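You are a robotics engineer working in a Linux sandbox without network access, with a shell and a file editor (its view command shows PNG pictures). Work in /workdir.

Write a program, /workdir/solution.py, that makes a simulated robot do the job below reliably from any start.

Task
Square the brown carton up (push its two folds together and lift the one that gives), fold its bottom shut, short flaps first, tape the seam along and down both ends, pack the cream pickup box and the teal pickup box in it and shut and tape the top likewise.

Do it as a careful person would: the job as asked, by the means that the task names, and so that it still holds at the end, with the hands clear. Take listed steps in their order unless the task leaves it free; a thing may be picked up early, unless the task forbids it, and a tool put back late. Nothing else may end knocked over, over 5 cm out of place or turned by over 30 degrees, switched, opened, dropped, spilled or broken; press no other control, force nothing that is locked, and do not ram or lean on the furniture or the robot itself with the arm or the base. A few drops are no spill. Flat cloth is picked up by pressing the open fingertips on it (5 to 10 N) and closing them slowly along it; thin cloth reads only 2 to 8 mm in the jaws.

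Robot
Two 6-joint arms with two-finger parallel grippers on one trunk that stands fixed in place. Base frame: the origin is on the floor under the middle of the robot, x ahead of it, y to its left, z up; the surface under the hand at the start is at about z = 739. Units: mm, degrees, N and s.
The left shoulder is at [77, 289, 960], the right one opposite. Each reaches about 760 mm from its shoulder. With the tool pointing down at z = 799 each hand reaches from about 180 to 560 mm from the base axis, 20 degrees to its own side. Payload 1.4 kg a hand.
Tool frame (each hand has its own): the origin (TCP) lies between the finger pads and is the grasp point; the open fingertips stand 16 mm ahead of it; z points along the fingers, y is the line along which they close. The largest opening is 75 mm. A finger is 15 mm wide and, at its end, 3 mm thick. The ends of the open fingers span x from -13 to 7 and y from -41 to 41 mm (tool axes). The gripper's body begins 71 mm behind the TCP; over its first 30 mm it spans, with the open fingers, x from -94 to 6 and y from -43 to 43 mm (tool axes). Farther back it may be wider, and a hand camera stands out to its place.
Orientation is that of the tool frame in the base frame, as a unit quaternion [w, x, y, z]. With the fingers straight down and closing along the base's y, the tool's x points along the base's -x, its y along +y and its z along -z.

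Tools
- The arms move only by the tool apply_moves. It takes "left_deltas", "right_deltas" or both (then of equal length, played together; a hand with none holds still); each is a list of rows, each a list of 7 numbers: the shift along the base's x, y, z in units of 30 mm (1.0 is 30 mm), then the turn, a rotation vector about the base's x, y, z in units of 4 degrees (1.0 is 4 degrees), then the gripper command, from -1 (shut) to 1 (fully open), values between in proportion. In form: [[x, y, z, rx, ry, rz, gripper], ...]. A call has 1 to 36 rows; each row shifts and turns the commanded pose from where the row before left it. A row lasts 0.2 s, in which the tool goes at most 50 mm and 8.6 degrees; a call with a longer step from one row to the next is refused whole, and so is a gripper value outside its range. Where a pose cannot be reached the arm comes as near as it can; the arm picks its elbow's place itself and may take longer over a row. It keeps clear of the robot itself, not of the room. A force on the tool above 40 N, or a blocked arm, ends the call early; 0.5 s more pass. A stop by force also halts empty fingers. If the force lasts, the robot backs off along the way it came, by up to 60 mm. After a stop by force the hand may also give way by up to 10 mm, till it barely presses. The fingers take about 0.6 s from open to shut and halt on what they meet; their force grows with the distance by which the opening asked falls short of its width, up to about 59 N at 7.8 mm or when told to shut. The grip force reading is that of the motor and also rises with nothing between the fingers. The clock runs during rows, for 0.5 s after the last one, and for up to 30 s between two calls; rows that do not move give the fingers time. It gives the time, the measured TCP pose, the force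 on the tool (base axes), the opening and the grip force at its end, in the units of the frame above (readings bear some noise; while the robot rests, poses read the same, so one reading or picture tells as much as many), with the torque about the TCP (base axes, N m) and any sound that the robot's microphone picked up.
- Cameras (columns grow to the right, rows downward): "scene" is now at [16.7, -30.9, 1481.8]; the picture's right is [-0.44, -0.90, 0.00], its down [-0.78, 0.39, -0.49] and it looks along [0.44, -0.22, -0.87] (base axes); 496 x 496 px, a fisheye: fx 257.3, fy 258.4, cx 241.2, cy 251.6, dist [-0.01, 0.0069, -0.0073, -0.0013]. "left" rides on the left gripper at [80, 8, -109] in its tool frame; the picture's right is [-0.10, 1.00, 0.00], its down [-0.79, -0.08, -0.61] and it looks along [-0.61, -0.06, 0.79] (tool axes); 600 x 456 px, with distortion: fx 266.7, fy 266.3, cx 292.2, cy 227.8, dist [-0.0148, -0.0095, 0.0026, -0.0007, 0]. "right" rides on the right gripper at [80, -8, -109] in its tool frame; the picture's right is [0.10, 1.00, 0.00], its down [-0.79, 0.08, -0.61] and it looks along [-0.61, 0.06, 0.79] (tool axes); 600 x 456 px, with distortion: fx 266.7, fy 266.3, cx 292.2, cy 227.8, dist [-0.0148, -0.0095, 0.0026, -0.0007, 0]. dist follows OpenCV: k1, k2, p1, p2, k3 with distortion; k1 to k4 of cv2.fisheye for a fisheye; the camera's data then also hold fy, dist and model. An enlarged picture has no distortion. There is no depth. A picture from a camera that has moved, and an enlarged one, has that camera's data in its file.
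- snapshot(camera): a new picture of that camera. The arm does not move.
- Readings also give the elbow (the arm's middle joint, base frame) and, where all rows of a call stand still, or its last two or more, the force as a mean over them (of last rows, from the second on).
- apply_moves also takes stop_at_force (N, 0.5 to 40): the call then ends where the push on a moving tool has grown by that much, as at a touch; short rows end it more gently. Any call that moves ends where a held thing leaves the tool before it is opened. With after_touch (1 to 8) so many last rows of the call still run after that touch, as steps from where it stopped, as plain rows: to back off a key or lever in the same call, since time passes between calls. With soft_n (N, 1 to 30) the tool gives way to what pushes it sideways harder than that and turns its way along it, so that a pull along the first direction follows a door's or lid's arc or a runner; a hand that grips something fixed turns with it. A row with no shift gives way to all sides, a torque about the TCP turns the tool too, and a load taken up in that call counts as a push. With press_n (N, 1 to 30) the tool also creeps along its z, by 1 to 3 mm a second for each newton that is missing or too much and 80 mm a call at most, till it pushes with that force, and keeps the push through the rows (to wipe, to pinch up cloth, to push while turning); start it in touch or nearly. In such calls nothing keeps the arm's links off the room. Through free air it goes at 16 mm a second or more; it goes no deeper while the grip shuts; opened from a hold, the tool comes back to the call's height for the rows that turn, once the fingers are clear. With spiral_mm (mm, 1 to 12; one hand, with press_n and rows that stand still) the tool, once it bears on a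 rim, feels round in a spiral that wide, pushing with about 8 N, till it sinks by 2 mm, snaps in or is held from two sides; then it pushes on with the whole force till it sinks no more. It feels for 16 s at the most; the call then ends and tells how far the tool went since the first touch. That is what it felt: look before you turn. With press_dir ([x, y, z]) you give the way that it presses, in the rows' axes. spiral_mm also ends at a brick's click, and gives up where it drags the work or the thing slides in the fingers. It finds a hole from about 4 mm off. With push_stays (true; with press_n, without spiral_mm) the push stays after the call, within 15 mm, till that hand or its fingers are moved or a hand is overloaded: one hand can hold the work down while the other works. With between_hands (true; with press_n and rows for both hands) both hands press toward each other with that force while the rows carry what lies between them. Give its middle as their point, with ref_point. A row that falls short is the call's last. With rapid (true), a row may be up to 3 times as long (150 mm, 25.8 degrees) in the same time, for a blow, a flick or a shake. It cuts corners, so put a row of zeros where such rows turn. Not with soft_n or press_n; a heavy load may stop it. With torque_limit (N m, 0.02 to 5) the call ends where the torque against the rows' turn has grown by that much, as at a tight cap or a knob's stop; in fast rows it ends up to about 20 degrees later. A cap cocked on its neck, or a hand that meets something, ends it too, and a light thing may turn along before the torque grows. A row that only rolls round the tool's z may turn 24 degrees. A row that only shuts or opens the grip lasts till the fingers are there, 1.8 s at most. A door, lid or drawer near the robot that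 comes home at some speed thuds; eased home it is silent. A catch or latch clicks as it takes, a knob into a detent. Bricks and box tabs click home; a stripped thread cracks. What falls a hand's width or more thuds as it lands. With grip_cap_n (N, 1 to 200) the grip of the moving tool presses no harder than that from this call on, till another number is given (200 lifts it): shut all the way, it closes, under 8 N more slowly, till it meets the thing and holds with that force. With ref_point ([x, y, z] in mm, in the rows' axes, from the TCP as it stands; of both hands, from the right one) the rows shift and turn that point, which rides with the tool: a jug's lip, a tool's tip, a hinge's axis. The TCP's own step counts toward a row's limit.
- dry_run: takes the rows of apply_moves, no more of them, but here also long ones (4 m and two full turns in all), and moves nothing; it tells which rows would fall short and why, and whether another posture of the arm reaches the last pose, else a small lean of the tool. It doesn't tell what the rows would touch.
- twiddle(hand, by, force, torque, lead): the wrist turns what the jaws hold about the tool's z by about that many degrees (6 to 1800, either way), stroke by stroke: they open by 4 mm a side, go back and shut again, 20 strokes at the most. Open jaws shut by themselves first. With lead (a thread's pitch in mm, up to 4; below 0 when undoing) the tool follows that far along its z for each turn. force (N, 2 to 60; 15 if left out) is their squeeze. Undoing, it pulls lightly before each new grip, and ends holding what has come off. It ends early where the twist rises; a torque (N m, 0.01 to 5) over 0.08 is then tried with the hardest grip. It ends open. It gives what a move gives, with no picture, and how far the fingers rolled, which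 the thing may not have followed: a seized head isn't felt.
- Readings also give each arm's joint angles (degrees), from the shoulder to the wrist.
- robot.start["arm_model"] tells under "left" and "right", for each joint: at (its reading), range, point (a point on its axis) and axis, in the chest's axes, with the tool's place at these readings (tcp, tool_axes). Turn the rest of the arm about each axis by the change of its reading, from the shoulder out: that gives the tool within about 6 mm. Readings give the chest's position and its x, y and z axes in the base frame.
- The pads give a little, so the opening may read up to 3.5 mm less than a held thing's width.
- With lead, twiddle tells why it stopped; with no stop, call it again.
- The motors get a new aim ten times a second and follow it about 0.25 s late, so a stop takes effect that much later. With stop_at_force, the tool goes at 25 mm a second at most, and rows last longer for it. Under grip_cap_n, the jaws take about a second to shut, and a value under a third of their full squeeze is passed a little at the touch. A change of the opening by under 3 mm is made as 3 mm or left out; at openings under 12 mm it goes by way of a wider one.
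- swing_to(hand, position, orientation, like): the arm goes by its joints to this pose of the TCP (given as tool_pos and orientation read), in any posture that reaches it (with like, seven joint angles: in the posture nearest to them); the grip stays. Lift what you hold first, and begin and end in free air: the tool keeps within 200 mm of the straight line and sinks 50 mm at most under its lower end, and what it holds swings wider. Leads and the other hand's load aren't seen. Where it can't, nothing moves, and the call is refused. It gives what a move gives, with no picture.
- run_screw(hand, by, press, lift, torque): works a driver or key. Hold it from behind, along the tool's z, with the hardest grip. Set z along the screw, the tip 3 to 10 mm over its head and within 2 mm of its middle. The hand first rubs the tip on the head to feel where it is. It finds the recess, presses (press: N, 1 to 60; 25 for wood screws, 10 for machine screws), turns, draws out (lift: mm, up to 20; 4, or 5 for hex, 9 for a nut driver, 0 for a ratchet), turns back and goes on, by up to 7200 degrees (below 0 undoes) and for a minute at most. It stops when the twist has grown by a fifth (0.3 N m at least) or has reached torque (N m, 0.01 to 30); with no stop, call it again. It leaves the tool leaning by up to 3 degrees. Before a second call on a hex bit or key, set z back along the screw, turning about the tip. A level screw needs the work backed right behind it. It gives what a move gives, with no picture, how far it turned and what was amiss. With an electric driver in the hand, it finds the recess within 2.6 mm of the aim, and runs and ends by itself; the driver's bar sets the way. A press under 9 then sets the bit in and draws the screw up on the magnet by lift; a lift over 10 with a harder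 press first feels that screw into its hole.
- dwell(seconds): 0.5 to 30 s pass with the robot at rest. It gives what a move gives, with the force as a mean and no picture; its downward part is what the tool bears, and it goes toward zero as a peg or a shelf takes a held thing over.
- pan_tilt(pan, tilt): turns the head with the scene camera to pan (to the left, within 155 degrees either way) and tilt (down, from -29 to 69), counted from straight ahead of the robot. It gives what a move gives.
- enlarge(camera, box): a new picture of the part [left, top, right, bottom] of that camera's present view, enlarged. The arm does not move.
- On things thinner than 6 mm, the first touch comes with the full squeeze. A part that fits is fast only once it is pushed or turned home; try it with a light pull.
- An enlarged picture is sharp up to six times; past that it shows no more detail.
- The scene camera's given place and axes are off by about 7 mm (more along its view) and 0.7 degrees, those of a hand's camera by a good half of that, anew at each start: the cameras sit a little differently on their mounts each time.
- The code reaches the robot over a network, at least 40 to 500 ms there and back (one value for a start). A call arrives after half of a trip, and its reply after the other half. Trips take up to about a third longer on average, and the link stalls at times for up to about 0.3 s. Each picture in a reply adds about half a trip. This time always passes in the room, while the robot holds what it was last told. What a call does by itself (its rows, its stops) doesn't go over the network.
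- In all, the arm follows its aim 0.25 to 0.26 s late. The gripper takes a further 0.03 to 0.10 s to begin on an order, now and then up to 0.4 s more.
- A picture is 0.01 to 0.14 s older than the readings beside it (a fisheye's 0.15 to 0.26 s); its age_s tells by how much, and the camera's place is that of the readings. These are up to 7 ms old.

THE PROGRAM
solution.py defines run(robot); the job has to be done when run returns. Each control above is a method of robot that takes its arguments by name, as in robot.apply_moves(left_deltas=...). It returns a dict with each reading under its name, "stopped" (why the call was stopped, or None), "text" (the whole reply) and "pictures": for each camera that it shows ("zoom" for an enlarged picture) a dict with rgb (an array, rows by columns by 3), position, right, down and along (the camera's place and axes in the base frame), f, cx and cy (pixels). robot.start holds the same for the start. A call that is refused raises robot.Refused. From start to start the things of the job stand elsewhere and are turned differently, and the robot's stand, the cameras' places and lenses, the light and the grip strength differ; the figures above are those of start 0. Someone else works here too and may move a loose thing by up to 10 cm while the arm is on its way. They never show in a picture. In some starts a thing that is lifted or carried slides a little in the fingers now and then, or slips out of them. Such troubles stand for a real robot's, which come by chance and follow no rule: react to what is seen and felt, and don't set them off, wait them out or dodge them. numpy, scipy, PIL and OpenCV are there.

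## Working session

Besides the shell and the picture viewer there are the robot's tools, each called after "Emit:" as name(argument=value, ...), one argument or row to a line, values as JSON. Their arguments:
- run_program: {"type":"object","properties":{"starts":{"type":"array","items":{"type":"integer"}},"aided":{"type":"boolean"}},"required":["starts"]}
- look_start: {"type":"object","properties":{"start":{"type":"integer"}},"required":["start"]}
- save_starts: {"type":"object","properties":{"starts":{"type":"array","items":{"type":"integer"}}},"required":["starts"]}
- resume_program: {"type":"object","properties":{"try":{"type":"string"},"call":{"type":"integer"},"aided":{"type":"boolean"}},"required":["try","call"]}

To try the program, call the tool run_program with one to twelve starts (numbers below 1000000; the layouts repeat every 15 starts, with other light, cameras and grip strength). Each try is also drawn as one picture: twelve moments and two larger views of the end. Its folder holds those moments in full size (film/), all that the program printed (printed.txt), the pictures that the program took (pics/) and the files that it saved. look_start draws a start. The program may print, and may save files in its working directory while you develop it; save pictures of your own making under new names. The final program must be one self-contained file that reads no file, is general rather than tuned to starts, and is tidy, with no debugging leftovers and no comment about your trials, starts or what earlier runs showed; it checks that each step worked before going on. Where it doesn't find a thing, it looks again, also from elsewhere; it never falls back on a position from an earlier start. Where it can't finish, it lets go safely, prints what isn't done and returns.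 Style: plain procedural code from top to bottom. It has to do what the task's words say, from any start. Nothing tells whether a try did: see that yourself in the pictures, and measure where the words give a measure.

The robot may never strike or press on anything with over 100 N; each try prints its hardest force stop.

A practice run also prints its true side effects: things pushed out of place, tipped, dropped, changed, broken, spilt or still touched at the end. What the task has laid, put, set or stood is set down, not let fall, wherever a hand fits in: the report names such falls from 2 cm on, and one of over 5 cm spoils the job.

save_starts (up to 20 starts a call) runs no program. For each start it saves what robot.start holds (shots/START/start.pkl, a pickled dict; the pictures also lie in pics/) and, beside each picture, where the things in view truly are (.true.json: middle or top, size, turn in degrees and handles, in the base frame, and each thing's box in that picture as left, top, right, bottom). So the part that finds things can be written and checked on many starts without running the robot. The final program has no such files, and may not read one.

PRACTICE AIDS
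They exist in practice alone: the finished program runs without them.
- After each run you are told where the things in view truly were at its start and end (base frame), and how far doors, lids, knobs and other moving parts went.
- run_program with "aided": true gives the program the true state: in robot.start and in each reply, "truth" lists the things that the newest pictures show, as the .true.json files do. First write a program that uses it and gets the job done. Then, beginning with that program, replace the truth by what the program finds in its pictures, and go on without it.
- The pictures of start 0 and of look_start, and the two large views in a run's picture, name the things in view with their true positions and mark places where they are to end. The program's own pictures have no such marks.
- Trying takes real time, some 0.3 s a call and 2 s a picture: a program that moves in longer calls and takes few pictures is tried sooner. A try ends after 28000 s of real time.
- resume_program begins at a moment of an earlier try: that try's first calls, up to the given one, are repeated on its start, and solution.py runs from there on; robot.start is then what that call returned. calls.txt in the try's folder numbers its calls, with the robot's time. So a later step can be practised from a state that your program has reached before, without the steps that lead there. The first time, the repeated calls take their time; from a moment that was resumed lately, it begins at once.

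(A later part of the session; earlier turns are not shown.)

```bash
cd /workdir; cat src/c_fit.py src/d_see.py
```

```text
# ---------------------------------------------------------------- fitting models to the edges in pictures
# A model maps a vector of values to blocks. A block is its middle and its three half sides.

def block(middle, axes, size):
    return np.vstack([middle, axes.T * np.array(size)[:, None] / 2])


def edge_pieces(blocks):
    """Cuts the blocks' edges into pieces. Returns the block of each, and its middle and direction in that block's terms."""
    owners, terms = [], []
    for i, sides in enumerate(norm(blocks[:, 1:])):
        for k in np.nonzero(sides > 4)[0]:
            count = 1 + int(sides[k] / 12)
            for along, u, v in itertools.product((np.arange(count) * 2 + 1) / count - 1, (-1, 1), (-1, 1)):
                owners.append(i)
                terms.append([[1, *np.roll([along, u, v], k)], [0, *np.eye(3)[k] / sides[k]]])
    return np.array(owners), np.array(terms)


def hidden(points, eye, blocks):
    scaled = blocks[:, 1:] / (norm(blocks[:, 1:]) * (norm(blocks[:, 1:]) - 0.15))[..., None]
    start = np.einsum("pbi,bki->pbk", points[:, None] - blocks[:, 0], scaled)
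    way = np.einsum("pi,bki->pbk", eye - points, scaled) + 1e-9
    enter, leave = ((-np.sign(way) - start) / way).max(2), ((np.sign(way) - start) / way).min(2)
    return ((leave > enter) & (leave > 0) & (enter < 0.9)).any(1)


def edge_maps(pic, slack):
    """For 16 directions, how surely a straight edge passes within `slack` pixels of each pixel."""
    maps = pic.setdefault("edges", {})
    if 0 not in maps:
        mix = np.array([[0.33, 0.33, 0.33], [1.5, -1.5, 0], [0, 1.2, -1.2]], np.float32)
        colour = cv2.GaussianBlur(np.log(pic["rgb"].astype(np.float32) + 15) @ mix.T, (0, 0), 0.8)
        dx, dy = (cv2.Sobel(colour, -1, i, 1 - i, scale=1 / 8) for i in (1, 0))
        y, x = np.mgrid[-8:9, -8:9]
        maps[0] = np.zeros((16, *colour.shape[:2]), np.uint8)
        for k, a in enumerate(np.arange(16) * 11.25):
            c, s = float(cos(a)), float(sin(a))
            line = np.maximum(0, 1 - abs(y * c - x * s)) * (np.hypot(x, y) < 8.5)
            strength = norm(cv2.filter2D(dy * c - dx * s, -1, line / line.sum()))
            clutter = cv2.blur(norm(dx * c + dy * s), (5, 5))
            maps[0][k, 2:-2, 2:-2] = 255 * (strength / (cv2.dilate(strength, np.ones((3, 3))) + 0.004 + 0.5 * clutter))[2:-2, 2:-2] ** 3
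    if slack not in maps:
        maps[slack] = np.array([cv2.blur(cv2.dilate(m, np.ones((slack | 1,) * 2)), (slack | 1,) * 2) for m in maps[0]])
    return maps[slack]


def ratings(model, values, changes, pics, slack):
    """The evidence for the model after each of many small changes of its values; edges may lie `slack` mm off."""
    blocks, free = model(values), np.nonzero(changes.any(0))[0]
    owners, terms = edge_pieces(blocks)
    points, ways = (terms @ blocks[owners]).transpose(1, 0, 2)
    nudged = np.array([points + ways] + [(terms[:, :1] @ model(values + np.eye(len(values))[k])[owners])[:, 0] for k in free])
    total, count = np.zeros(len(changes)), 0
    for pic in pics:
        at, size = project(pic, points), np.array(pic["rgb"].shape[1::-1])
        shown = ~hidden(points, pic["place"], np.array([*blocks, *pic["arms"]])) & ((at > 0) & (at < size)).all(1)
        if not shown.any():
            continue
        shifts = project(pic, nudged[:, shown]) - at[shown]
        direction = np.round(np.arctan2(shifts[0, :, 1], shifts[0, :, 0]) * 16 / np.pi).astype(int) % 16
        pixels = np.clip(at[shown] + 0.5 + np.tensordot(changes[:, free], shifts[1:], 1), 0, size - 1).astype(int)
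        maps = edge_maps(pic, int(slack * pic["focal"][0] / norm(blocks[0, 0] - pic["place"])) // 2 * 2)
        total += maps[direction, pixels[..., 1], pixels[..., 0]].sum(1) / 255
        count += shown.sum()
    return total, max(count, 1)


def refine(model, values, spread, pics, slacks=(10, 5, 2, 0)):
    """The values near the given ones that fit best, and the share of the model's edges that the pictures bear out."""
    values, spread, dice = np.array(values, float), np.array(spread, float), np.random.default_rng(0)
    drift, width = np.zeros(len(values)), np.eye(len(values))
    for slack in np.repeat(slacks, 4):
        trials = dice.multivariate_normal(np.zeros(len(values)), width, 1000) * np.resize([1, 1, 0.5, 2.5], (1000, 1))
        evidence, count = ratings(model, values + drift * spread, trials * spread, pics, slack)
        best = trials[np.argsort(0.15 * norm((drift + trials)[:, spread > 0]) ** 2 - evidence)[:30]]
        drift, width = drift + best.mean(0), 0.3 * width + 0.7 * best.T @ best / len(best)
    return values + drift * spread, evidence.max() / count


def search(model, values, reach, yaws, pics, step=6):
    """The best place within reach and the best of the yaws, for a model whose values begin with x, y, z and yaw."""
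    changes = np.zeros((len(np.arange(-reach, reach, step)) ** 2, len(values)))
    changes[:, :2] = list(itertools.product(np.arange(-reach, reach, step), repeat=2))
    found = []
    for yaw in yaws:
        turned = np.r_[values[:3], yaw, values[4:]]
        evidence, count = ratings(model, turned, changes, pics, 1.6 * step)
        found.append((evidence.max() / count, turned + changes[evidence.argmax()]))
    return max(found, key=lambda pair: pair[0])[1]


def corners(blocks):
    return np.vstack(np.array([(1, *signs) for signs in itertools.product((-1, 1), repeat=3)]) @ blocks)


def outline(pic, points, border):
    """The part of a picture that points span, with a border in mm."""
    mask = cv2.fillConvexPoly(np.ones(pic["rgb"].shape[:2], np.uint8), cv2.convexHull(project(pic, points).astype(np.int32)), 0)
    return cv2.distanceTransform(mask, cv2.DIST_L2, 5) <= border * pic["focal"][0] / ((points[0] - pic["place"]) @ pic["axes"][:, 2])


def without(pic, *known):
    """The picture without the edges of the arms and of known things."""
    parts = [corners(blocks) for blocks in (*known, *np.array(pic["arms"])[:, None])]
    masks = [outline(pic, points, 3) for points in parts if ((points - pic["place"]) @ pic["axes"][:, 2]).min() > 20]
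    return {**pic, "edges": {0: edge_maps(pic, 0) * ~np.any(masks, 0)}}


def from_above(at, radius, hand=None):
    """A picture from the head or a hand of what lies within a radius of a place, turned as if it looked straight down."""
    pic = hand_corrected(look_from(hand), arms[hand]) if hand else look(at, 1.1 * radius)
    corner, step = np.asarray(at, float) + [radius, radius, 0], radius / 280
    pixels = np.clip(project(pic, sheet(corner, -Y * step, -X * step, 560, 560)), 0, np.array(pic["rgb"].shape[1::-1]) - 1)
    ahead, left, up = (corner - pic["place"]) / step
    return {"rgb": sample(pic["rgb"], pixels), "place": pic["place"], "axes": np.column_stack([-Y, -X, -Z]),
            "focal": np.array([-up, -up]), "middle": np.array([left, ahead]), "model": None, "arms": pic["arms"]}


# ---------------------------------------------------------------- the things

TABLE = 739                                        # roughly; it is measured in the survey
LENGTH, WIDTH, BOARD, FLAP = 200, 140, 3.5, 71     # the carton, measured inside
LONG_HINGE, SHORT_HINGE, LEG = 45.5, 41.5, 116.5   # from the middle of the walls to the hinges and to the long flaps' edges
BOXES, BOX_WEIGHT, PACKING_TILT = ("cream box", "teal box"), 1.2, 12
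PLAIN = {"carton": 0.32, "gun": 0.42, "cream box": 0.5, "teal box": 0.5}    # the share of its edges that shows in plain view


def carton_blocks(middle, axes, corner, flaps):
    """The carton's walls and flaps. The flaps' angles run short, short, long, long, first at the upper end."""
    blocks, sides = [], (heading(corner), X)
    for i, (kind, sign) in enumerate(itertools.product((0, 1), (1, -1))):
        along, hinge, span = sides[kind], (SHORT_HINGE, LONG_HINGE)[kind], (WIDTH, LENGTH)[kind]
        out = np.cross(along, Z) * sign * (1, -1)[kind]
        wall = sides[1 - kind] * sign * (LENGTH, WIDTH)[kind] / 2 + out * BOARD / 2
        blocks.append([wall, along * span / 2, Z * hinge, out * BOARD / 2])
        for up, angle in ((Z, flaps[i]), (-Z, flaps[4 + i])):
            way, face = up * cos(angle) - out * sin(angle), out * cos(angle) + up * sin(angle)
            blocks.append([wall + up * hinge + way * FLAP / 2, along * (span / 2 - 3), way * FLAP / 2, face * BOARD / 2])
    return placed(np.array(blocks), middle, axes)


def lying_carton(values):
    """x, y, z: the table under the middle of the lower wall; yaw; the walls' angle."""
    axes = turn(values[3] * Z) @ turn(90 * X)
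    middle = values[:3] + axes @ (Y * BOARD + heading(values[4]) * WIDTH / 2)
    return carton_blocks(middle, axes, values[4], open_flaps())


def open_flaps():
    """The flaps' angles before the end that is next has been folded."""
    return np.repeat([0, 90 * world["taped ends"]], 4)


def standing_carton(values):
    """x, y, z: the middle of the walls; yaw; the walls' angle; the eight flaps' angles."""
    return carton_blocks(values[:3], turn(values[3] * Z), values[4], values[5:])


def pickup_box(values):
    """x, y, z: under its middle; yaw; length, width, height."""
    return block(values[:3] + Z * values[6] / 2, turn(values[3] * Z), values[4:])[None]


def leaflet(values):
    """x, y, z: the middle of its front's lower edge; yaw; how far it leans back."""
    axes = turn(values[3] * Z) @ turn(values[4] * Y)
    return block(values[:3] + axes[:, 2] * 152, axes, (1, 423, 304))[None]


def ring(middle, radius, count):
    return [block(middle + radius * heading(a), turn(a * Z), (0.4, 6.3 * radius / count, 0.4)) for a in np.arange(count) * 360 / count]


# The gun's frame lies in the middle of its handle: x toward the roller, y toward the roll, z up as it lies on its side.
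ROLLER, HUB, GUN_HEIGHT, GUN_WEIGHT, GUN_MASS_AT = np.array([233, -33, 0]), np.array([127, 27, 0]), 29, 5.1, np.array([100, 15, -3])
GUN = np.array([block([1.5, 0, 0], np.eye(3), (129, 22, 30)), *ring(HUB + 25 * Z, 37, 12), *ring(HUB + 25 * Z, 53.5, 16),
                *ring(ROLLER + 24 * Z, 11, 8)])


def placed(blocks, middle, axes):
    return blocks @ axes.T + np.outer([1, 0, 0, 0], middle)


def lying_gun(values):
    """x, y, z: the table under the middle of its handle; yaw."""
    return placed(GUN, values[:3] + Z * GUN_HEIGHT, turn(values[3] * Z))


def arm_blocks():
    """Rough blocks round the arms, for telling what they hide."""
    blocks = []
    for hand in HANDS:
        p, axes = where(hand)
        parts = [block([-44, 0, -86], np.eye(3), (100, 90, 36)), block([-44, 0, -150], np.eye(3), (64, 64, 100))]
        parts += [block([x, side * (gap(hand) + y) / 2, z], np.eye(3), (length, y, 42))
                  for side in (-1, 1) for x, y, z, length in ((-14, 12, -5, 42), (-35, 26, -47, 76))]
        blocks += list(placed(np.array(parts), p, axes))
        joints = forward(hand, inverse(hand, p, axes)[0])[2]
        blocks += [block((a + b) / 2, frame(b - a, unit([1, 2, 3])), (70, 70, norm(b - a) + 50)) for a, b in zip(joints[1:3], joints[2:4])]
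    return blocks


# ---------------------------------------------------------------- finding them

def on_table(place):
    """The point of the table's top under a place."""
    return np.array([place[0], place[1], world["table"] @ [place[0], place[1], 1]])


def colours(pic, points):
    return np.log(sample(pic["rgb"], project(pic, points)) + 15.0)


def right_way_round(values, pic):
    """The flat carton as given or turned end for end, whichever has its slits where the picture is dark."""
    def lightness(option):
        along, across = heading(option[3]), heading(option[3] + 90)
        slits = [sheet(option[:3] + along * 30 + across * side * 52 + Z * 10, along, across * side, 21, 55) for side in (-1, 1)]
        return sum(profile.min() - np.median(profile) for profile in (colours(pic, slit).mean((0, 2)) for slit in slits))

    return min(values, np.r_[values[:3] + WIDTH * heading(values[3]), wrap(values[3] + 180), values[4:]], key=lightness)


def box_colour(values, pic):
    along, across = heading(values[3]), heading(values[3] + 90)
    top = np.median(colours(pic, sheet(values[:3] - along * 42 - across * 20 + Z * values[6], along, across, 84, 40)), (0, 1))
    round_it = np.median(colours(pic, values[:3] + np.array([[85 * heading(a) for a in range(0, 360, 5)]])), (0, 1))
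    red, _, blue = top - round_it
    return "teal box" if blue - red > 0.55 and red < 0 else "cream box" if blue > 0.12 and red > -0.05 else None


def find_boxes(pic, level):
    for _ in range(8):
        box = search(pickup_box, np.array([440, -170, level, 0, 96, 52, 34.5]), 260, range(-90, 90, 6), [pic], 5)
        box, share = refine(pickup_box, box, [4, 4, 0, 3, 2, 1, 1], [pic], (5, 2, 0))
        if share > 0.35 and box_colour(box, pic):
            things.setdefault(box_colour(box, pic), box)
        if all(name in things for name in BOXES):
            return
        pic = without(pic, pickup_box(box))
    raise Failed("the two pickup boxes were not found")


def left_edge(pic, gun):
    """A point on the table's edge to the left of the gun, where a wall may stand, and the way out across it."""
    lines, first = [], np.array([430, max(480, corners(lying_gun(gun))[:, 1].max()), gun[2]])
    for slant in range(-14, 15):
        along, out = heading(slant), heading(slant + 90)
        shades = colours(pic, sheet(first - along * 150, out * 2, along * 5, 125, 60))
        steps = np.percentile(norm(shades[:, 4:] - shades[:, :-4]), 40, axis=0)
        lines += [(min(step, 0.4) + step / 50 - i / 1000, first + out * (2 * i + 4), out) for i, step in enumerate(steps) if step > 0.2]
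    return max(lines, key=lambda line: line[0], default=(0, Y * 730, Y))[1:]


def survey(views):
    """Finds the leaflet, the flat carton, the tape gun and the two boxes, and from them the table's top."""
    things.clear()
    stand = search(leaflet, np.array([620, 50, TABLE, 0, 30]), 220, range(-24, 25, 4), [from_above([850, 50, TABLE], 520)], 8)
    stand = things["leaflet"] = refine(leaflet, stand, [10, 10, 10, 3, 2], views[:2] + views[12:18])[0]
    pic = without(from_above([420, 60, TABLE], 400), leaflet(stand))
    flat = search(lying_carton, np.array([400, 100, TABLE, 0, 2]), 240, range(-180, 180, 4), [pic], 8)
    flat = right_way_round(refine(lying_carton, flat, [6, 6, 6, 3, 0], [pic])[0], pic)
    flat = things["carton"] = refine(lying_carton, flat, [6, 5, 8, 2, 0], views)[0]
    pic = without(from_above([420, 400, flat[2]], 360), leaflet(stand), lying_carton(flat))
    gun = search(lying_gun, np.array([380, 430, flat[2], 0]), 240, range(-180, 180, 4), [pic], 8)
    things["gun"], share = refine(lying_gun, gun, [6, 6, 0, 3], [pic])
    if share < 0.35:
        raise Failed("the tape gun was not found")
    world["wall"] = left_edge(pic, things["gun"])
    find_boxes(without(from_above([440, -170, flat[2]], 340), leaflet(stand), lying_carton(flat)), flat[2])
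    for name, model in (("gun", lying_gun), *zip(BOXES, [pickup_box] * 2)):
        closer, share = refine(model, things[name], [3, 3, 4, 1, 1, 1, 0.5][:len(things[name])], views, (5, 2, 0))
        if share > 0.3:
            things[name] = closer
    feet = np.array([values[:3] for values in things.values() if abs(values[2] - flat[2]) < 9])
    world["table"] = np.linalg.lstsq(np.r_[feet * [1, 1, 0] + Z, [120 * X, 120 * Y]], np.r_[feet[:, 2], 0, 0], rcond=None)[0]
    for values in things.values():
        values[:3] = on_table(values)
    world["gun's place"] = things["gun"]
    world["middle"] = np.clip(stand[0] + stand[1] * np.tan(np.radians(stand[3])) - 190, 350, 410)


def sight(model, values, spread, hand=None, known=()):
    """Fits a model to a new picture, both where it is expected and wherever near by it may have been moved to."""
    points = corners(model(values))
    middle = points.mean(0)
    pic = from_above(middle, norm(points - middle).max() + 90, hand)
    stayed, share = refine(model, values, spread, [pic])
    moved = search(model, stayed, 130, values[3] + np.arange(-45, 46, 5), [without(pic, *known)])
    if norm(moved[:2] - stayed[:2]) > 6 or abs(moved[3] - stayed[3]) > 4:
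        moved, better = refine(model, np.r_[moved[:4], values[4:]], spread, [pic])
        if better > 1.15 * share:
            return moved, better, pic
    return stayed, share, pic


def seek(name, model, values, spread, hand=None):
    """Sights a thing where it is expected; if it is not plainly there, also where it seems to be on the whole table."""
    known = [pickup_box(things[box]) for box in BOXES if box != name and name in BOXES]
    near = sight(model, values, spread, hand, known)
    if near[1] > PLAIN[name]:
        return near
    middle = on_table([400, np.clip(values[1], -150, 300)])
    pic = without(from_above(middle, 440), leaflet(things["leaflet"]), *known)
    guess = search(model, np.r_[middle[:2], values[2:]], 330, values[3] + np.arange(-90, 90, 6) * (1 + (name == "gun")), [pic], 7)
    if norm(guess[:4] - near[0][:4]) < 12 and not hand:
        return near
    return max(near, sight(model, guess, spread, None, known), key=lambda fit: fit[1])


def measure(name, model, spread, hand=None):
    """Brings a thing's values up to date. If it is not seen, the free hands make way and the head looks again."""
    for _ in range(3):
        values, share, pic = seek(name, model, things[name], spread, hand)
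        if share > 0.8 * PLAIN[name]:
            seen = BOXES[box_colour(values, pic) == BOXES[1]] if name in BOXES else name
            things[seen] = values
            if seen == name:
                return values
        park(*[h for h in HANDS if not arms[h]["goal"][3].any() and not arms[h]["holds"]])
        hand = None
    raise Failed("the %s was lost from sight" % name)


def recognise(options):
    """Measures the carton as that one of several (model, values) which a new picture bears out best. Returns its index."""
    park(*HANDS)
    pic = from_above(on_table(things["carton"]) + Z * 70, 330)
    fits = []
    for model, values in options:
        found = search(model, values, 160, values[3] + np.arange(-36, 37, 6), [pic])
        fits.append(refine(model, found, ([6, 6, 0, 3, 6] + [6] * 8)[:len(values)], [pic]))
    best = int(np.argmax([share for _, share in fits]))
    things["carton"] = fits[best][0]
    measure("carton", options[best][0], ([3, 3, 0, 1, 2] + [4] * 8)[:len(things["carton"])])
    return best


def check_carton(model):
    """Looks whether the hands still stand as they should to the carton that they are about to touch."""
    before, hands = things["carton"], where("right")[0]
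    now = measure("carton", model, ([3, 3, 0, 1, 1] + [1] * 8)[:len(before)])
    if norm(now[:4] - before[:4]) + norm(where("right")[0] - hands) > 8:
        raise Disturbed("the carton has moved")
```

```bash
cd /workdir; cat src/e_take.py src/f_square.py src/h_tape.py
```

```text
# ---------------------------------------------------------------- taking and putting down the boxes and the gun

# A thing's model, the hand for it, the jaws' opening round it, the least and most that they read on it, and their squeeze.
HANDLING = {"gun": (lying_gun, "left", 52, 17, 26, 200), **dict.fromkeys(BOXES, (pickup_box, "right", 75, 44, 58, 12))}


def raised(waypoint, height, opening=None):
    return waypoint[0] + Z * height, waypoint[1], opening, NO_PUSH


def box_grasp(values, tilt=PACKING_TILT):
    """Across the box, with the camera toward the end that suits the right arm."""
    radial = azimuth(from_shoulder("right", values))
    return aim(values[:3] + Z * (values[6] - 3), leaning(heading(radial + wrap(values[3] - radial, 180)), tilt), at=TCP)


def gun_grasp(values, tilt=-15):
    """On the handle, leaning away from the roll. With a tilt below 0, as for taping, the camera is toward the roll."""
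    along = heading(values[3])
    spot = values[:3] + along * (48 if tilt < 0 else min(35, 7 + tilt)) + Z * (GUN_HEIGHT - 8)
    return aim(spot, leaning(np.sign(tilt) * along, tilt), at=TCP)


def grasp_on(name, values, *tilt):
    return (gun_grasp if name == "gun" else box_grasp)(values, *tilt)


def ease(name, values, *tilt):
    """How easily a thing that lies so can be taken; below 0 it cannot."""
    return leeway(HANDLING[name][1], [raised(grasp_on(name, values, *tilt), height) for height in (0, 100)])


def see_thing(name, hand=None):
    return measure(name, HANDLING[name][0], [5, 5, 1.5 if hand else 0, 3, 0, 0, 0][:len(things[name])], hand)


def take(name, *tilt):
    """Grips a thing on the table, after a last look from close by."""
    _, hand, opening, least, most, squeeze = HANDLING[name]
    for _ in range(6):
        before = things[name]
        if ease(name, before, *tilt) < -8:
            raise Disturbed("the %s is out of reach" % name)
        fly(**{hand: raised(grasp_on(name, before, *tilt), 85, opening)})
        values = see_thing(name, hand)
        grasp = grasp_on(name, values, *tilt)
        if norm(where(hand)[0] - raised(grasp, 85)[0]) > 20 or norm(turn_of(where(hand)[1] @ grasp[1].T)) > 12:
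            continue
        move(**{hand: raised(grasp, 45)})
        move(**{hand: grasp}, speed=70)
        if where(hand)[0][2] < grasp[0][2] + 5:
            move(**{hand: [shifted(hand, opening=0)] * 8}, grip_cap_n=squeeze)
            if least < gap(hand) < most:
                mass_at = values[:3] + turn(values[3] * Z) @ GUN_MASS_AT + Z * GUN_HEIGHT - grasp[0]
                arms[hand].update(holds=(name, grasp), load=(GUN_WEIGHT, mass_at @ grasp[1]) if name == "gun" else (BOX_WEIGHT, TCP))
                return
        move(**{hand: [shifted(hand, opening=opening)] * 3 + [raised(grasp, 85)]})
    raise Failed("the %s could not be gripped" % name)


def let_go(hand, place):
    """Lowers what a hand holds till it stands, and draws the open hand up."""
    opening = HANDLING[arms[hand]["holds"][0]][2]
    move(**{hand: raised(place, 12)}, speed=90)
    move(**{hand: raised(place, 0)}, speed=30)
    arms[hand].update(holds=None, load=NO_LOAD)
    move(**{hand: [raised(place, -1)] * 2 + [raised(place, -1, opening)] * 4})
    move(**{hand: raised(place, 85)}, grip_cap_n=200)


def back_out():
    """Takes the hands off the carton, sets down what they hold where it was taken, and parks them."""
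    for hand in [hand for hand in HANDS if norm(where(hand)[0] - posture(hand, PARK)[0]) > 40]:
        opening = 30 if 1 < gap(hand) < 12 else None
        back = -40 * where(hand)[1][:, 2]
        move(**{hand: [shifted(hand, opening=opening)] * 3 + [shifted(hand, back + Z * up) for up in (10, 130)]}, speed=70)
    park(*[hand for hand in HANDS if not arms[hand]["holds"]])
    for hand in [hand for hand in HANDS if arms[hand]["holds"]]:
        fly(**{hand: raised(arms[hand]["holds"][1], 170)})
        let_go(hand, arms[hand]["holds"][1])
        park(hand)


def attempt(step, *arguments):
    """Returns whether a step ran undisturbed. If it did not, the hands have made way for a new look."""
    try:
        step(*arguments)
        return True
    except Disturbed:
        try:
            back_out()
        except Disturbed:
            back_out()
        return False


def lies_at(name, goal):
    now, due = (corners(HANDLING[name][0](values)).mean(0) for values in (things[name], goal))
    return norm(now - due) < 20 and abs(wrap(things[name][3] - goal[3], 360 if name == "gun" else 180)) < 8


def carry(name, goal):
    tilts = (-15, -5, 28, 40, 15) if name == "gun" else (0, 8, -8, 16, -16, 24, 32, 40)
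    tilt = max(tilts, key=lambda option: min(10, ease(name, things[name], option), ease(name, goal, option)))
    hand, height, place = HANDLING[name][1], 15 if name == "gun" else 45, grasp_on(name, goal, tilt)
    take(name, tilt)
    move(**{hand: [shifted(hand, Z * height), raised(place, height)]}, speed=90)
    let_go(hand, place)
    things[name] = goal
    see_thing(name, hand)
    park(hand)


def shift_thing(name, goal):
    """Carries a thing to another place on the table, unless it is there."""
    for _ in range(6):
        if lies_at(name, goal):
            return
        if not attempt(carry, name, goal):
            see_thing(name)
    raise Failed("the %s could not be put in its place" % name)


# ---------------------------------------------------------------- making room

def bare_table(pic, own):
    """The part of a picture that shows bare table, going by the colour round the part `own`."""
    mix = np.array([[0.1, 0.1, 0.1], [1, -1, 0], [0, 1, -1]]).T
    fine, coarse = (np.log(rgb + 15.0) @ mix for rgb in (cv2.GaussianBlur(pic["rgb"], (0, 0), 1.2), cv2.medianBlur(pic["rgb"], 25)))
    usual = np.median(coarse[(cv2.dilate(own.astype(np.uint8), np.ones((41, 41))) > 0) & ~own], 0)
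    return (norm(fine - coarse) < 0.08) & (norm(coarse - usual) < 0.16) | own


def free_place(name, needed):
    """A near place for a thing that is bare, outside the needed areas and easy to reach; where it lies, if that will do."""
    values = see_thing(name)
    body, middle = corners(HANDLING[name][0](values)), values[:3]
    foot, pic = body * [1, 1, 0] + Z * values[2], from_above(middle, 340)
    taken = np.any([outline(pic, corners(area[None]) * [1, 1, 0] + Z * values[2], 0) for area in needed], 0)
    if ease(name, values) > 5 and (taken & outline(pic, foot, 0)).sum() < 150:
        return values
    covered, elbow_room = ~bare_table(pic, outline(pic, np.r_[body, foot], 12)), outline(pic, middle[None], 52)
    shifts = sheet(np.array([340, 340, 0]), -Y * 340 / 56, -X * 340 / 56, 112, 112)
    options = []
    for twist in range(-100, 101, 5):
        shape = outline(pic, (foot - middle) @ turn(twist * Z).T + middle, 10)
        overlap = sum(weight * cv2.filter2D(np.float32(mask), -1, np.float32(part))[::5, ::5]
                      for weight, mask, part in ((0.3, taken, shape), (2, covered, shape | elbow_room)))
        costs = norm(shifts) + abs(twist) + overlap
        options += [(cost, *shift, twist) for cost, shift in zip(costs[costs < 1500], shifts[costs < 1500])]
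    least, best = np.inf, None
    for cost, *shift, twist in sorted(options):
        if cost > least:
            break
        goal = np.r_[on_table(middle + shift), values[3] + twist, values[4:]]
        cost += np.interp(ease(name, goal), [2, 6, 12], [500, 120, 0], left=np.inf)
        if cost < least:
            least, best = cost, goal
    if best is None:
        raise Failed("there is no room to put the %s aside" % name)
    return best


def make_room(names, also_needed=()):
    """Moves things out of the carton's and the hands' way, to where they can be taken for packing or taping."""
    needed = [block([world["middle"], 43, 0], np.eye(3), (200, 514, 1)), block(work_place(18) - X * 15, np.eye(3), (270, 464, 1))]
    for name in sorted(names, key=lambda name: -abs(things[name][1])):
        shift_thing(name, free_place(name, [*needed, *also_needed]))


def work_place(y):
    return on_table([min(world["middle"], 375), y])


def flat_middle(values):
    return values[:3] + heading(values[3]) * WIDTH / 2


def next_slide(values):
    """The flat carton's values along its next slide toward the place for squaring, and the line across which it is held."""
    rest = wrap(-90 - values[3])
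    lines = [line for line in (0, 180, 90, -90) if abs(wrap(line - rest)) < 56]
    twist, line = max(((np.clip(rest, -48 - wrap(line - rest), 48 - wrap(line - rest)), line) for line in lines),
                      key=lambda option: option[0] * rest)
    way = (on_table([world["middle"], -22]) - flat_middle(values)) * (1 if twist == rest else 0.5)
    return [np.r_[flat_middle(values) + s * way - heading(values[3] + s * twist) * WIDTH / 2, values[3] + s * twist, values[4]]
            for s in np.linspace(0, 1, 7)], line


def slide_grip(values, line, out=0, up=0, squeeze=0):
    """Both hands' fingertips at opposite edges of the flat carton."""
    across, half = heading(values[3] + line), (LENGTH + WIDTH) / 2 if line % 180 == 0 else LONG_HINGE + FLAP
    grip = []
    for hand, side in SIDE.items():
        edge = on_table(flat_middle(values) - side * across * half)
        if side * cos(line) < -0.5:
            edge = edge + WIDTH * (heading(values[3]) * (cos(values[4]) - 1) + Z * max(0, sin(values[4] - 6)))
        away = from_shoulder(hand, edge)
        axes = frame(leaning(unit(away), np.interp(norm(away), [420, 580], [0, 40]))[:, 2], side * (Y - across))
        grip.append(aim(edge - side * across * out + Z * (up + axes[2] @ (HEEL - lowest(axes))), axes, 0, side * across * squeeze, HEEL))
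    return grip


def swept_areas(values):
    """What the flat carton and the fingertips pass over on the way to the place for squaring."""
    areas = []
    for _ in range(4):
        path, line = next_slide(values)
        areas += [block(flat_middle(step), turn(step[3] * Z), (360, 253, 1)) for step in path]
        areas += [block(tip[0], np.eye(3), (50, 50, 1)) for step in path[::6] for tip in slide_grip(step, line, 20)]
        values = path[-1]
    return areas


def off_middle(values):
    """How far the lying carton is from the place for squaring; up to 1 will do."""
    return max(abs(wrap(values[3] + 90)) / 7, norm(flat_middle(values)[:2] - [world["middle"], -15]) / 22)


def touch_table(pair):
    """Lowers both hands' fingertips to waypoints on the table till it stops them, and corrects their heights by that."""
    move_both([[raised(waypoint, 10) for waypoint in pair]], speed=80)
    going = {hand: (waypoint, where(hand)[0][2] - 10) for hand, waypoint in zip(HANDS, pair)}
    for height in range(6, -13, -3):
        move(**{hand: raised(waypoint, height) for hand, (waypoint, _) in going.items()}, speed=12)
        for hand in [hand for hand, (_, level) in going.items() if where(hand)[0][2] - level > height + 3.5]:
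            arm, tip = arms[hand], where(hand, lowest(where(hand)[1]))
            excess = np.clip(tip[2] - on_table(tip)[2], -7, 7)
            arm.update(stand=arm["stand"] - Z * excess, mount=arm["mount"] - [0, 0, excess, 0, 0, 0], goal=raised(arm["goal"], -excess, 0))
            del going[hand]
        if not going:
            return


def slide(values):
    path, line = next_slide(values)
    fly(**dict(zip(HANDS, slide_grip(values, line, 18, 75))))
    check_carton(lying_carton)
    touch_table(slide_grip(values, line, 18))
    move_both([slide_grip(values, line, *step) for step in ((18, 2), (0, 2, 3), (0, 1, 7))], speed=30)
    move_both([slide_grip(step, line, 0, 1, 7) for step in path[1:]], speed=50)
    move_both([slide_grip(path[-1], line, *step) for step in ((0, 2, 2), (15, 8), (18, 75))], speed=100)
    things["carton"] = path[-1]


def slide_carton():
    """Slides the flat carton between the fingertips to the middle, with its folds to the left and right."""
    way_is_clear = False
    for _ in range(9):
        values = measure("carton", lying_carton, [8, 8, 0, 4, 0])
        if not way_is_clear:
            make_room(HANDLING, swept_areas(values))
        if off_middle(values) < 1:
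            return
        way_is_clear = attempt(slide, values)
    raise Failed("the flat carton could not be slid to the middle")


# ---------------------------------------------------------------- squaring the carton and standing it up

def lying_frame(values):
    """The lower wall's left and right edges, the directions along and across it, and tool axes that close along it."""
    along, across = heading(values[3]), heading(values[3] + 90)
    return on_table(values[:3] - along * LENGTH / 2), on_table(values[:3] + along * LENGTH / 2), along, across, leaning(across, 0)


def left_stop(values, push, down, tilt=42, out=3, up=-1):
    """The left fingertips on the table against the left fold."""
    fold, _, along, across, axes = lying_frame(values)
    return aim(fold - along * out + Z * up, turn(-tilt * across) @ axes, 0, along * push - Z * down)


def part_layers(values, squeeze):
    """Pushes the folds together and lifts the right one, which gives."""
    _, pivot, along, across, axes = lying_frame(values)

    def on_fold(angle, push, out=3, up=0):
        fold = pivot + turn(-angle * across) @ along * WIDTH
        return aim(fold + along * out + Z * (3 + up - min(20, angle / 3)), turn((5 + 0.4 * angle) * across) @ axes, 0, -along * push)

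    fly(left=left_stop(values, 0, 0, out=18, up=70), right=on_fold(0, 0, 18, 70))
    check_carton(lying_carton)
    touch_table((left_stop(values, 0, 0, out=15, up=2), on_fold(0, 0, 15, -3)))
    move(left_stop(values, 0, 1, out=15), on_fold(0, 0, 15), speed=30)
    move(left_stop(values, 4, 4), on_fold(0, 4), speed=30)
    move_both([(left_stop(values, f, 4 + f / 5), on_fold(0, f)) for f in np.linspace(6, squeeze, 6)])
    move(left_stop(values, squeeze, 8), on_fold(0, squeeze, up=30), speed=30)
    move_both([(left_stop(values, f + 1, 5), on_fold(angle, f)) for angle, f in ((18, 12), (30, 6), (45, 3), (62, 2))], speed=40)
    wait(1)
    move([left_stop(values, 0, 0), left_stop(values, 0, 0, out=18, up=70)],
         [on_fold(40, 0), on_fold(30, 0, 25, 10), on_fold(30, 0, 30, 60)], speed=70)


def overbend(values):
    """Swings the upper wall over past square, with its edge between the right fingers, so that it springs back to square."""
    _, pivot, along, across, axes = lying_frame(values)

    def astride(angle, push=0, down=0, up=0, out=0):
        corner = pivot + Z * 6 + turn(-angle * across) @ along * WIDTH
        opening, tilt = (np.interp(angle, [55, 90, 135], ends) for ends in ([44, 62, 75], [30, 27, 16]))
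        return aim(corner + along * (out - 47) + Z * up, turn(tilt * across) @ axes, opening, -along * push - Z * down, TIP + Y * opening / 2)

    start = min(values[4], 95)
    fly(left=left_stop(values, 0, 0, 56, 25, 50), right=astride(start, up=50, out=25))
    check_carton(lying_carton)
    move(left_stop(values, 0, 0, 56, 18, 10), astride(start, up=5, out=15), speed=60)
    move(left=[left_stop(values, 0, 1, 56, 15), left_stop(values, 0, 4, 56, 6)], speed=15)
    for angle, push, down, up in ((35, 1, 0, 5), (50, 3, 0, 3), (65, 4, 1, 0), (80, 5, 3, 0), (95, 5, 5, 0), (105, 3, 7, 0),
                                  (114, 1, 8, 0)):
        if angle > start:
            move(left_stop(values, push, 4, 56, 5), astride(angle, push, down, up), speed=60)
    move(left=left_stop(values, 0, 0, 56, 130, 130))
    move(right=[astride(angle, 0, down) for angle, down in ((122, 9), (130, 10), (135, 13))], speed=15)
    wait(4)
    move(right=[astride(angle, 0, down, up) for angle, down, up in ((135, 4, 0), (120, 1, 3), (105, 0, 10), (95, 0, 30), (85, 0, 70))], speed=45)


def square_up():
    for tries in range(10):
        recognise([(lying_carton, np.r_[things["carton"][:4], angle]) for angle in (2, 15, 30, 45, 60, 75, 90, 105)])
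        angle = things["carton"][4]
        if abs(angle - 91) < 6:
            return
        if angle < 45 and off_middle(things["carton"]) > (1.3 if angle < 12 else 2):
            slide_carton()
        if angle < 12:
            attempt(part_layers, things["carton"], 20 + tries % 3 * 2)
        else:
            attempt(overbend, things["carton"])
    raise Failed("the carton could not be squared up")


def raise_near_end(values, place):
    """Takes the lying carton by the upper flap at its near end and stands it on its far end."""
    _, _, along, across, _ = lying_frame(values)
    edge, axes = values[:3] + across * LEG, frame(turn(30 * Z) @ across, along)
    way = place - edge - across * (WIDTH / 2 + BOARD)

    def on_flap(angle, opening, shift=0):
        rim = edge + turn(-angle * along) @ (Z * 145 - across * 2 * LEG)
        held = turn(-max(angle, 35) * along)
        return aim(rim + held @ (across * 22 + Z * opening / 2) + shift, held @ axes, opening, at=TCP)

    fly(right=on_flap(0, 75, along * 100 - across * 40 + Z * 50))
    check_carton(lying_carton)
    move(right=[on_flap(0, 75, along * 20 - across * 45 - Z * 12), on_flap(0, 75, -Z * 12)])
    move(right=[on_flap(*step) for step in ((5, 75), (15, 65), (25, 45), (32, 25), (35, 0), (35, 0), (35, 0))],
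         speed=80, grip_cap_n=200)
    move(right=[on_flap(35 + 55 * s, 0, way * s + Z * 14) for s in np.linspace(0, 1, 8)])
    move(right=on_flap(90, 0, way - Z * 3), speed=40)
    move(right=[shifted("right", opening=36)] * 3 + [shifted("right", -arms["right"]["goal"][1][:, 2] * 45)])


def stand_up():
    """Squares the lying carton up and stands it on its far end."""
    place = work_place(0)
    for _ in range(5):
        square_up()
        lying = things["carton"]
        attempt(raise_near_end, lying, place)
        if recognise([(lying_carton, lying), (standing_carton, np.r_[place + Z * LEG, wrap(lying[3] + 180), 90, open_flaps()])]):
            return
    raise Failed("the carton could not be stood up")


# ---------------------------------------------------------------- taping

# Steps of the gun's roller: along the seam, above it, the handle's lean, the push along the seam, the push downward.
UP_THE_NEAR_END = [(-134, -54, 0), (-116, -54, 0, 2), (-116, -54, 0, 6.5), (-116, -25, 0, 6), (-116, -15, 0, 2.5), (-116, -5, 0, 1.5),
                   (-100, 16, 0), (-85, 16, 0), (-85, 13, 0, 0, 9), (-55, 12, 5, 0, 9)]
ALONG_THE_SEAM = [(0, 11, 20, 0, 9), (70, 10, 36, 0, 8), (72, 13, 37)]
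DOWN_THE_FAR_END = [(72, 10, 37, 0, 8), (100, 10, 42, 0, 7), (112, 12, 45), (132, 10, 48), (128, -30, 50), (116, -32, 50, -2),
                    (116, -32, 50, -6.5), (116, -62, 50, -6.5), (116, -66, 46, -3)]
CUTTING_OFF = [(122, -68, 33, -3), (140, -66, 33), (155, 50, 30)]


def seam_middle(values):
    return values[:3] + Z * (LONG_HINGE + BOARD)


def on_seam(values, along_by, past, up, push=0):
    """The right fingers with their slanted backs across the seam and their tips past it."""
    along, across = carton_axes(values)
    spot = seam_middle(values) + along * along_by + across * past + Z * up
    return aim(spot, frame(leaning(heading(116 + min(0, past) / 8), 39)[:, 2], Z), 0, -Z * push, HEEL)


def hold_shut():
    """Presses both long flaps flat with the right hand, and leaves it there."""
    values = things["carton"]
    fly(right=on_seam(values, 10, -30, 80))
    check_carton(standing_carton)
    move(right=on_seam(values, 10, 42, 70))
    move(right=[on_seam(values, 10, *step) for step in ((42, 45, 2), (34, 30, 6), (26, 15, 9), (22, 2, 12), (22, 0, 17))], speed=30)
    if see_flaps([93, 93, 88, 85], ())[2:].min() < 72:
        raise Disturbed("the long flaps did not go down")


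def in_hand(values):
    """The gun's place and axes in the tool frame, for its shift and its turn between the fingers."""
    p, axes = gun_grasp(np.array([0, 0, -GUN_HEIGHT, 0]))[:2]
    held = turn(values[3] * Y) @ axes.T
    return values[:3] - held @ p, held


def roller_in_hand():
    place, axes = in_hand(things["held gun"])
    return place + axes @ ROLLER


def held_gun(values):
    return placed(placed(GUN, *in_hand(values)), *where("left"))


def rolling(values, along_by, up, lean, forth=0, down=0, aside=0):
    """The gun's roller at a place counted from the seam's middle. At the near end the handle leans away from the right arm."""
    along, across = carton_axes(values)
    sway = np.interp(along_by, [-110, -85], [7, 0])
    axes = turn(lean * across - sway * along) @ np.column_stack([-Z, -along, across]) @ in_hand(things["held gun"])[1].T
    return aim(seam_middle(values) + along * along_by + Z * up + across * aside, axes, 0, along * forth - Z * down, roller_in_hand())


def see_gun():
    """Measures how the gun sits in the fingers."""
    if gap("left") < 12:
        after_stop("(left hand) found that the gun has left the tool", False)
    pics = [hand_corrected(look_from("left"), arms["left"]), look(held_gun(things["held gun"])[:, 0].mean(0), 150)]
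    starts = [things["held gun"] + [creep, 0, 0, 0] for creep in (0, 15, 30)]
    things["held gun"], _ = max((refine(held_gun, start, [6, 2, 5, 4], pics) for start in starts), key=lambda fit: fit[1])
    place, axes = in_hand(things["held gun"])
    arms["left"]["load"] = GUN_WEIGHT, place + axes @ GUN_MASS_AT


def take_gun():
    take("gun")
    things["held gun"] = np.zeros(4)
    move(left=shifted("left", Z * 170), speed=80)
    fly(left=rolling(things["carton"], 20, 10, 15, aside=200))


def put_gun_down():
    goal = things["gun"]
    fly(left=raised(gun_grasp(goal), 170))
    see_gun()
    place, axes = in_hand(things["held gun"])
    let_go("left", aim(goal[:3] + Z * GUN_HEIGHT, turn(goal[3] * Z) @ axes.T, at=place))


def lay_tape():
    """Rolls one strip up the near end, along the seam and down the far end, while the right hand steadies the carton."""
    values = things["carton"]
    move(left=[rolling(values, -40, 45, 12, aside=130), rolling(values, -105, 35, 5, aside=45), rolling(values, -132, 20, 0, aside=20)])
    see_gun()
    move(left=[rolling(values, *step) for step in UP_THE_NEAR_END], speed=40)
    move(right=[on_seam(values, 10, 22, 15), on_seam(values, 0, -120, 30)], speed=80)
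    move(left=[rolling(values, *step) for step in ALONG_THE_SEAM], speed=40)
    see_gun()
    move(right=[on_seam(values, -45, 22, 30), on_seam(values, -45, 22, 0), on_seam(values, -45, 22, 0, 17)], speed=80)
    move(left=[rolling(values, *step) for step in DOWN_THE_FAR_END], speed=40)
    move(left=[rolling(values, *step) for step in CUTTING_OFF], speed=40)
    move(right=[on_seam(values, -45, 22, 0), on_seam(values, -45, 22, 60)], speed=80)


def tape_tint(pic, spots):
    """How much more orange than the card both halves of the strip are, at spots of its middle line."""
    across, pic = carton_axes(things["carton"])[1], {**pic, "rgb": cv2.blur(np.float32(pic["rgb"]), (3, 3))}
    shades = colours(pic, np.array(spots)[:, None] + np.outer(np.r_[-54:-36:2, -17:-8, 9:18, 38:56:2], across)) @ [1, 0, -1]
    right_card, right, left, left_card = np.median(shades.reshape(-1, 4, 9), 2).T
    return np.minimum(right - right_card, left - left_card)


def seam_taped():
    """Looks at the seam and the near end from the head, and at the far end from the left hand."""
    see_flaps([93, 93, 90, 90], ())
    values = things["carton"]
    middle, along = seam_middle(values), heading(values[3])
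    near, far = ([middle + side * along * (LENGTH / 2 + BOARD) - Z * down for down in (18, 36, 46)] for side in (-1, 1))
    if tape_tint(look(middle, 150), near + [middle + along * by for by in range(-90, 91, 15)]).min() < 0.05:
        return False
    fly(left=aim(middle + along * 160, leaning(-Y, 54), 0))
    found = tape_tint(hand_corrected(look_from("left"), arms["left"]), far).min() > 0.05
    park("left")
    return found


def tape_seam():
    hold_shut()
    take_gun()
    lay_tape()
    park("right")
    put_gun_down()


def shut_and_tape():
    """Folds the long flaps down over the short ones and tapes them."""
    fold_long_flaps()
    for _ in range(6):
        make_room(["gun"])
        turn_carton(*FOR_TAPING)
        attempt(tape_seam)
        went_down = things["carton"][7:9].min() >= 72
        see_flaps(things["carton"][5:9], (7, 8))
        if not went_down:
            fold_long_flaps()
        elif seam_taped():
            things["carton"][7:9] = 90
            world["taped ends"] += 1
            return
    raise Failed("the seam could not be taped")
```

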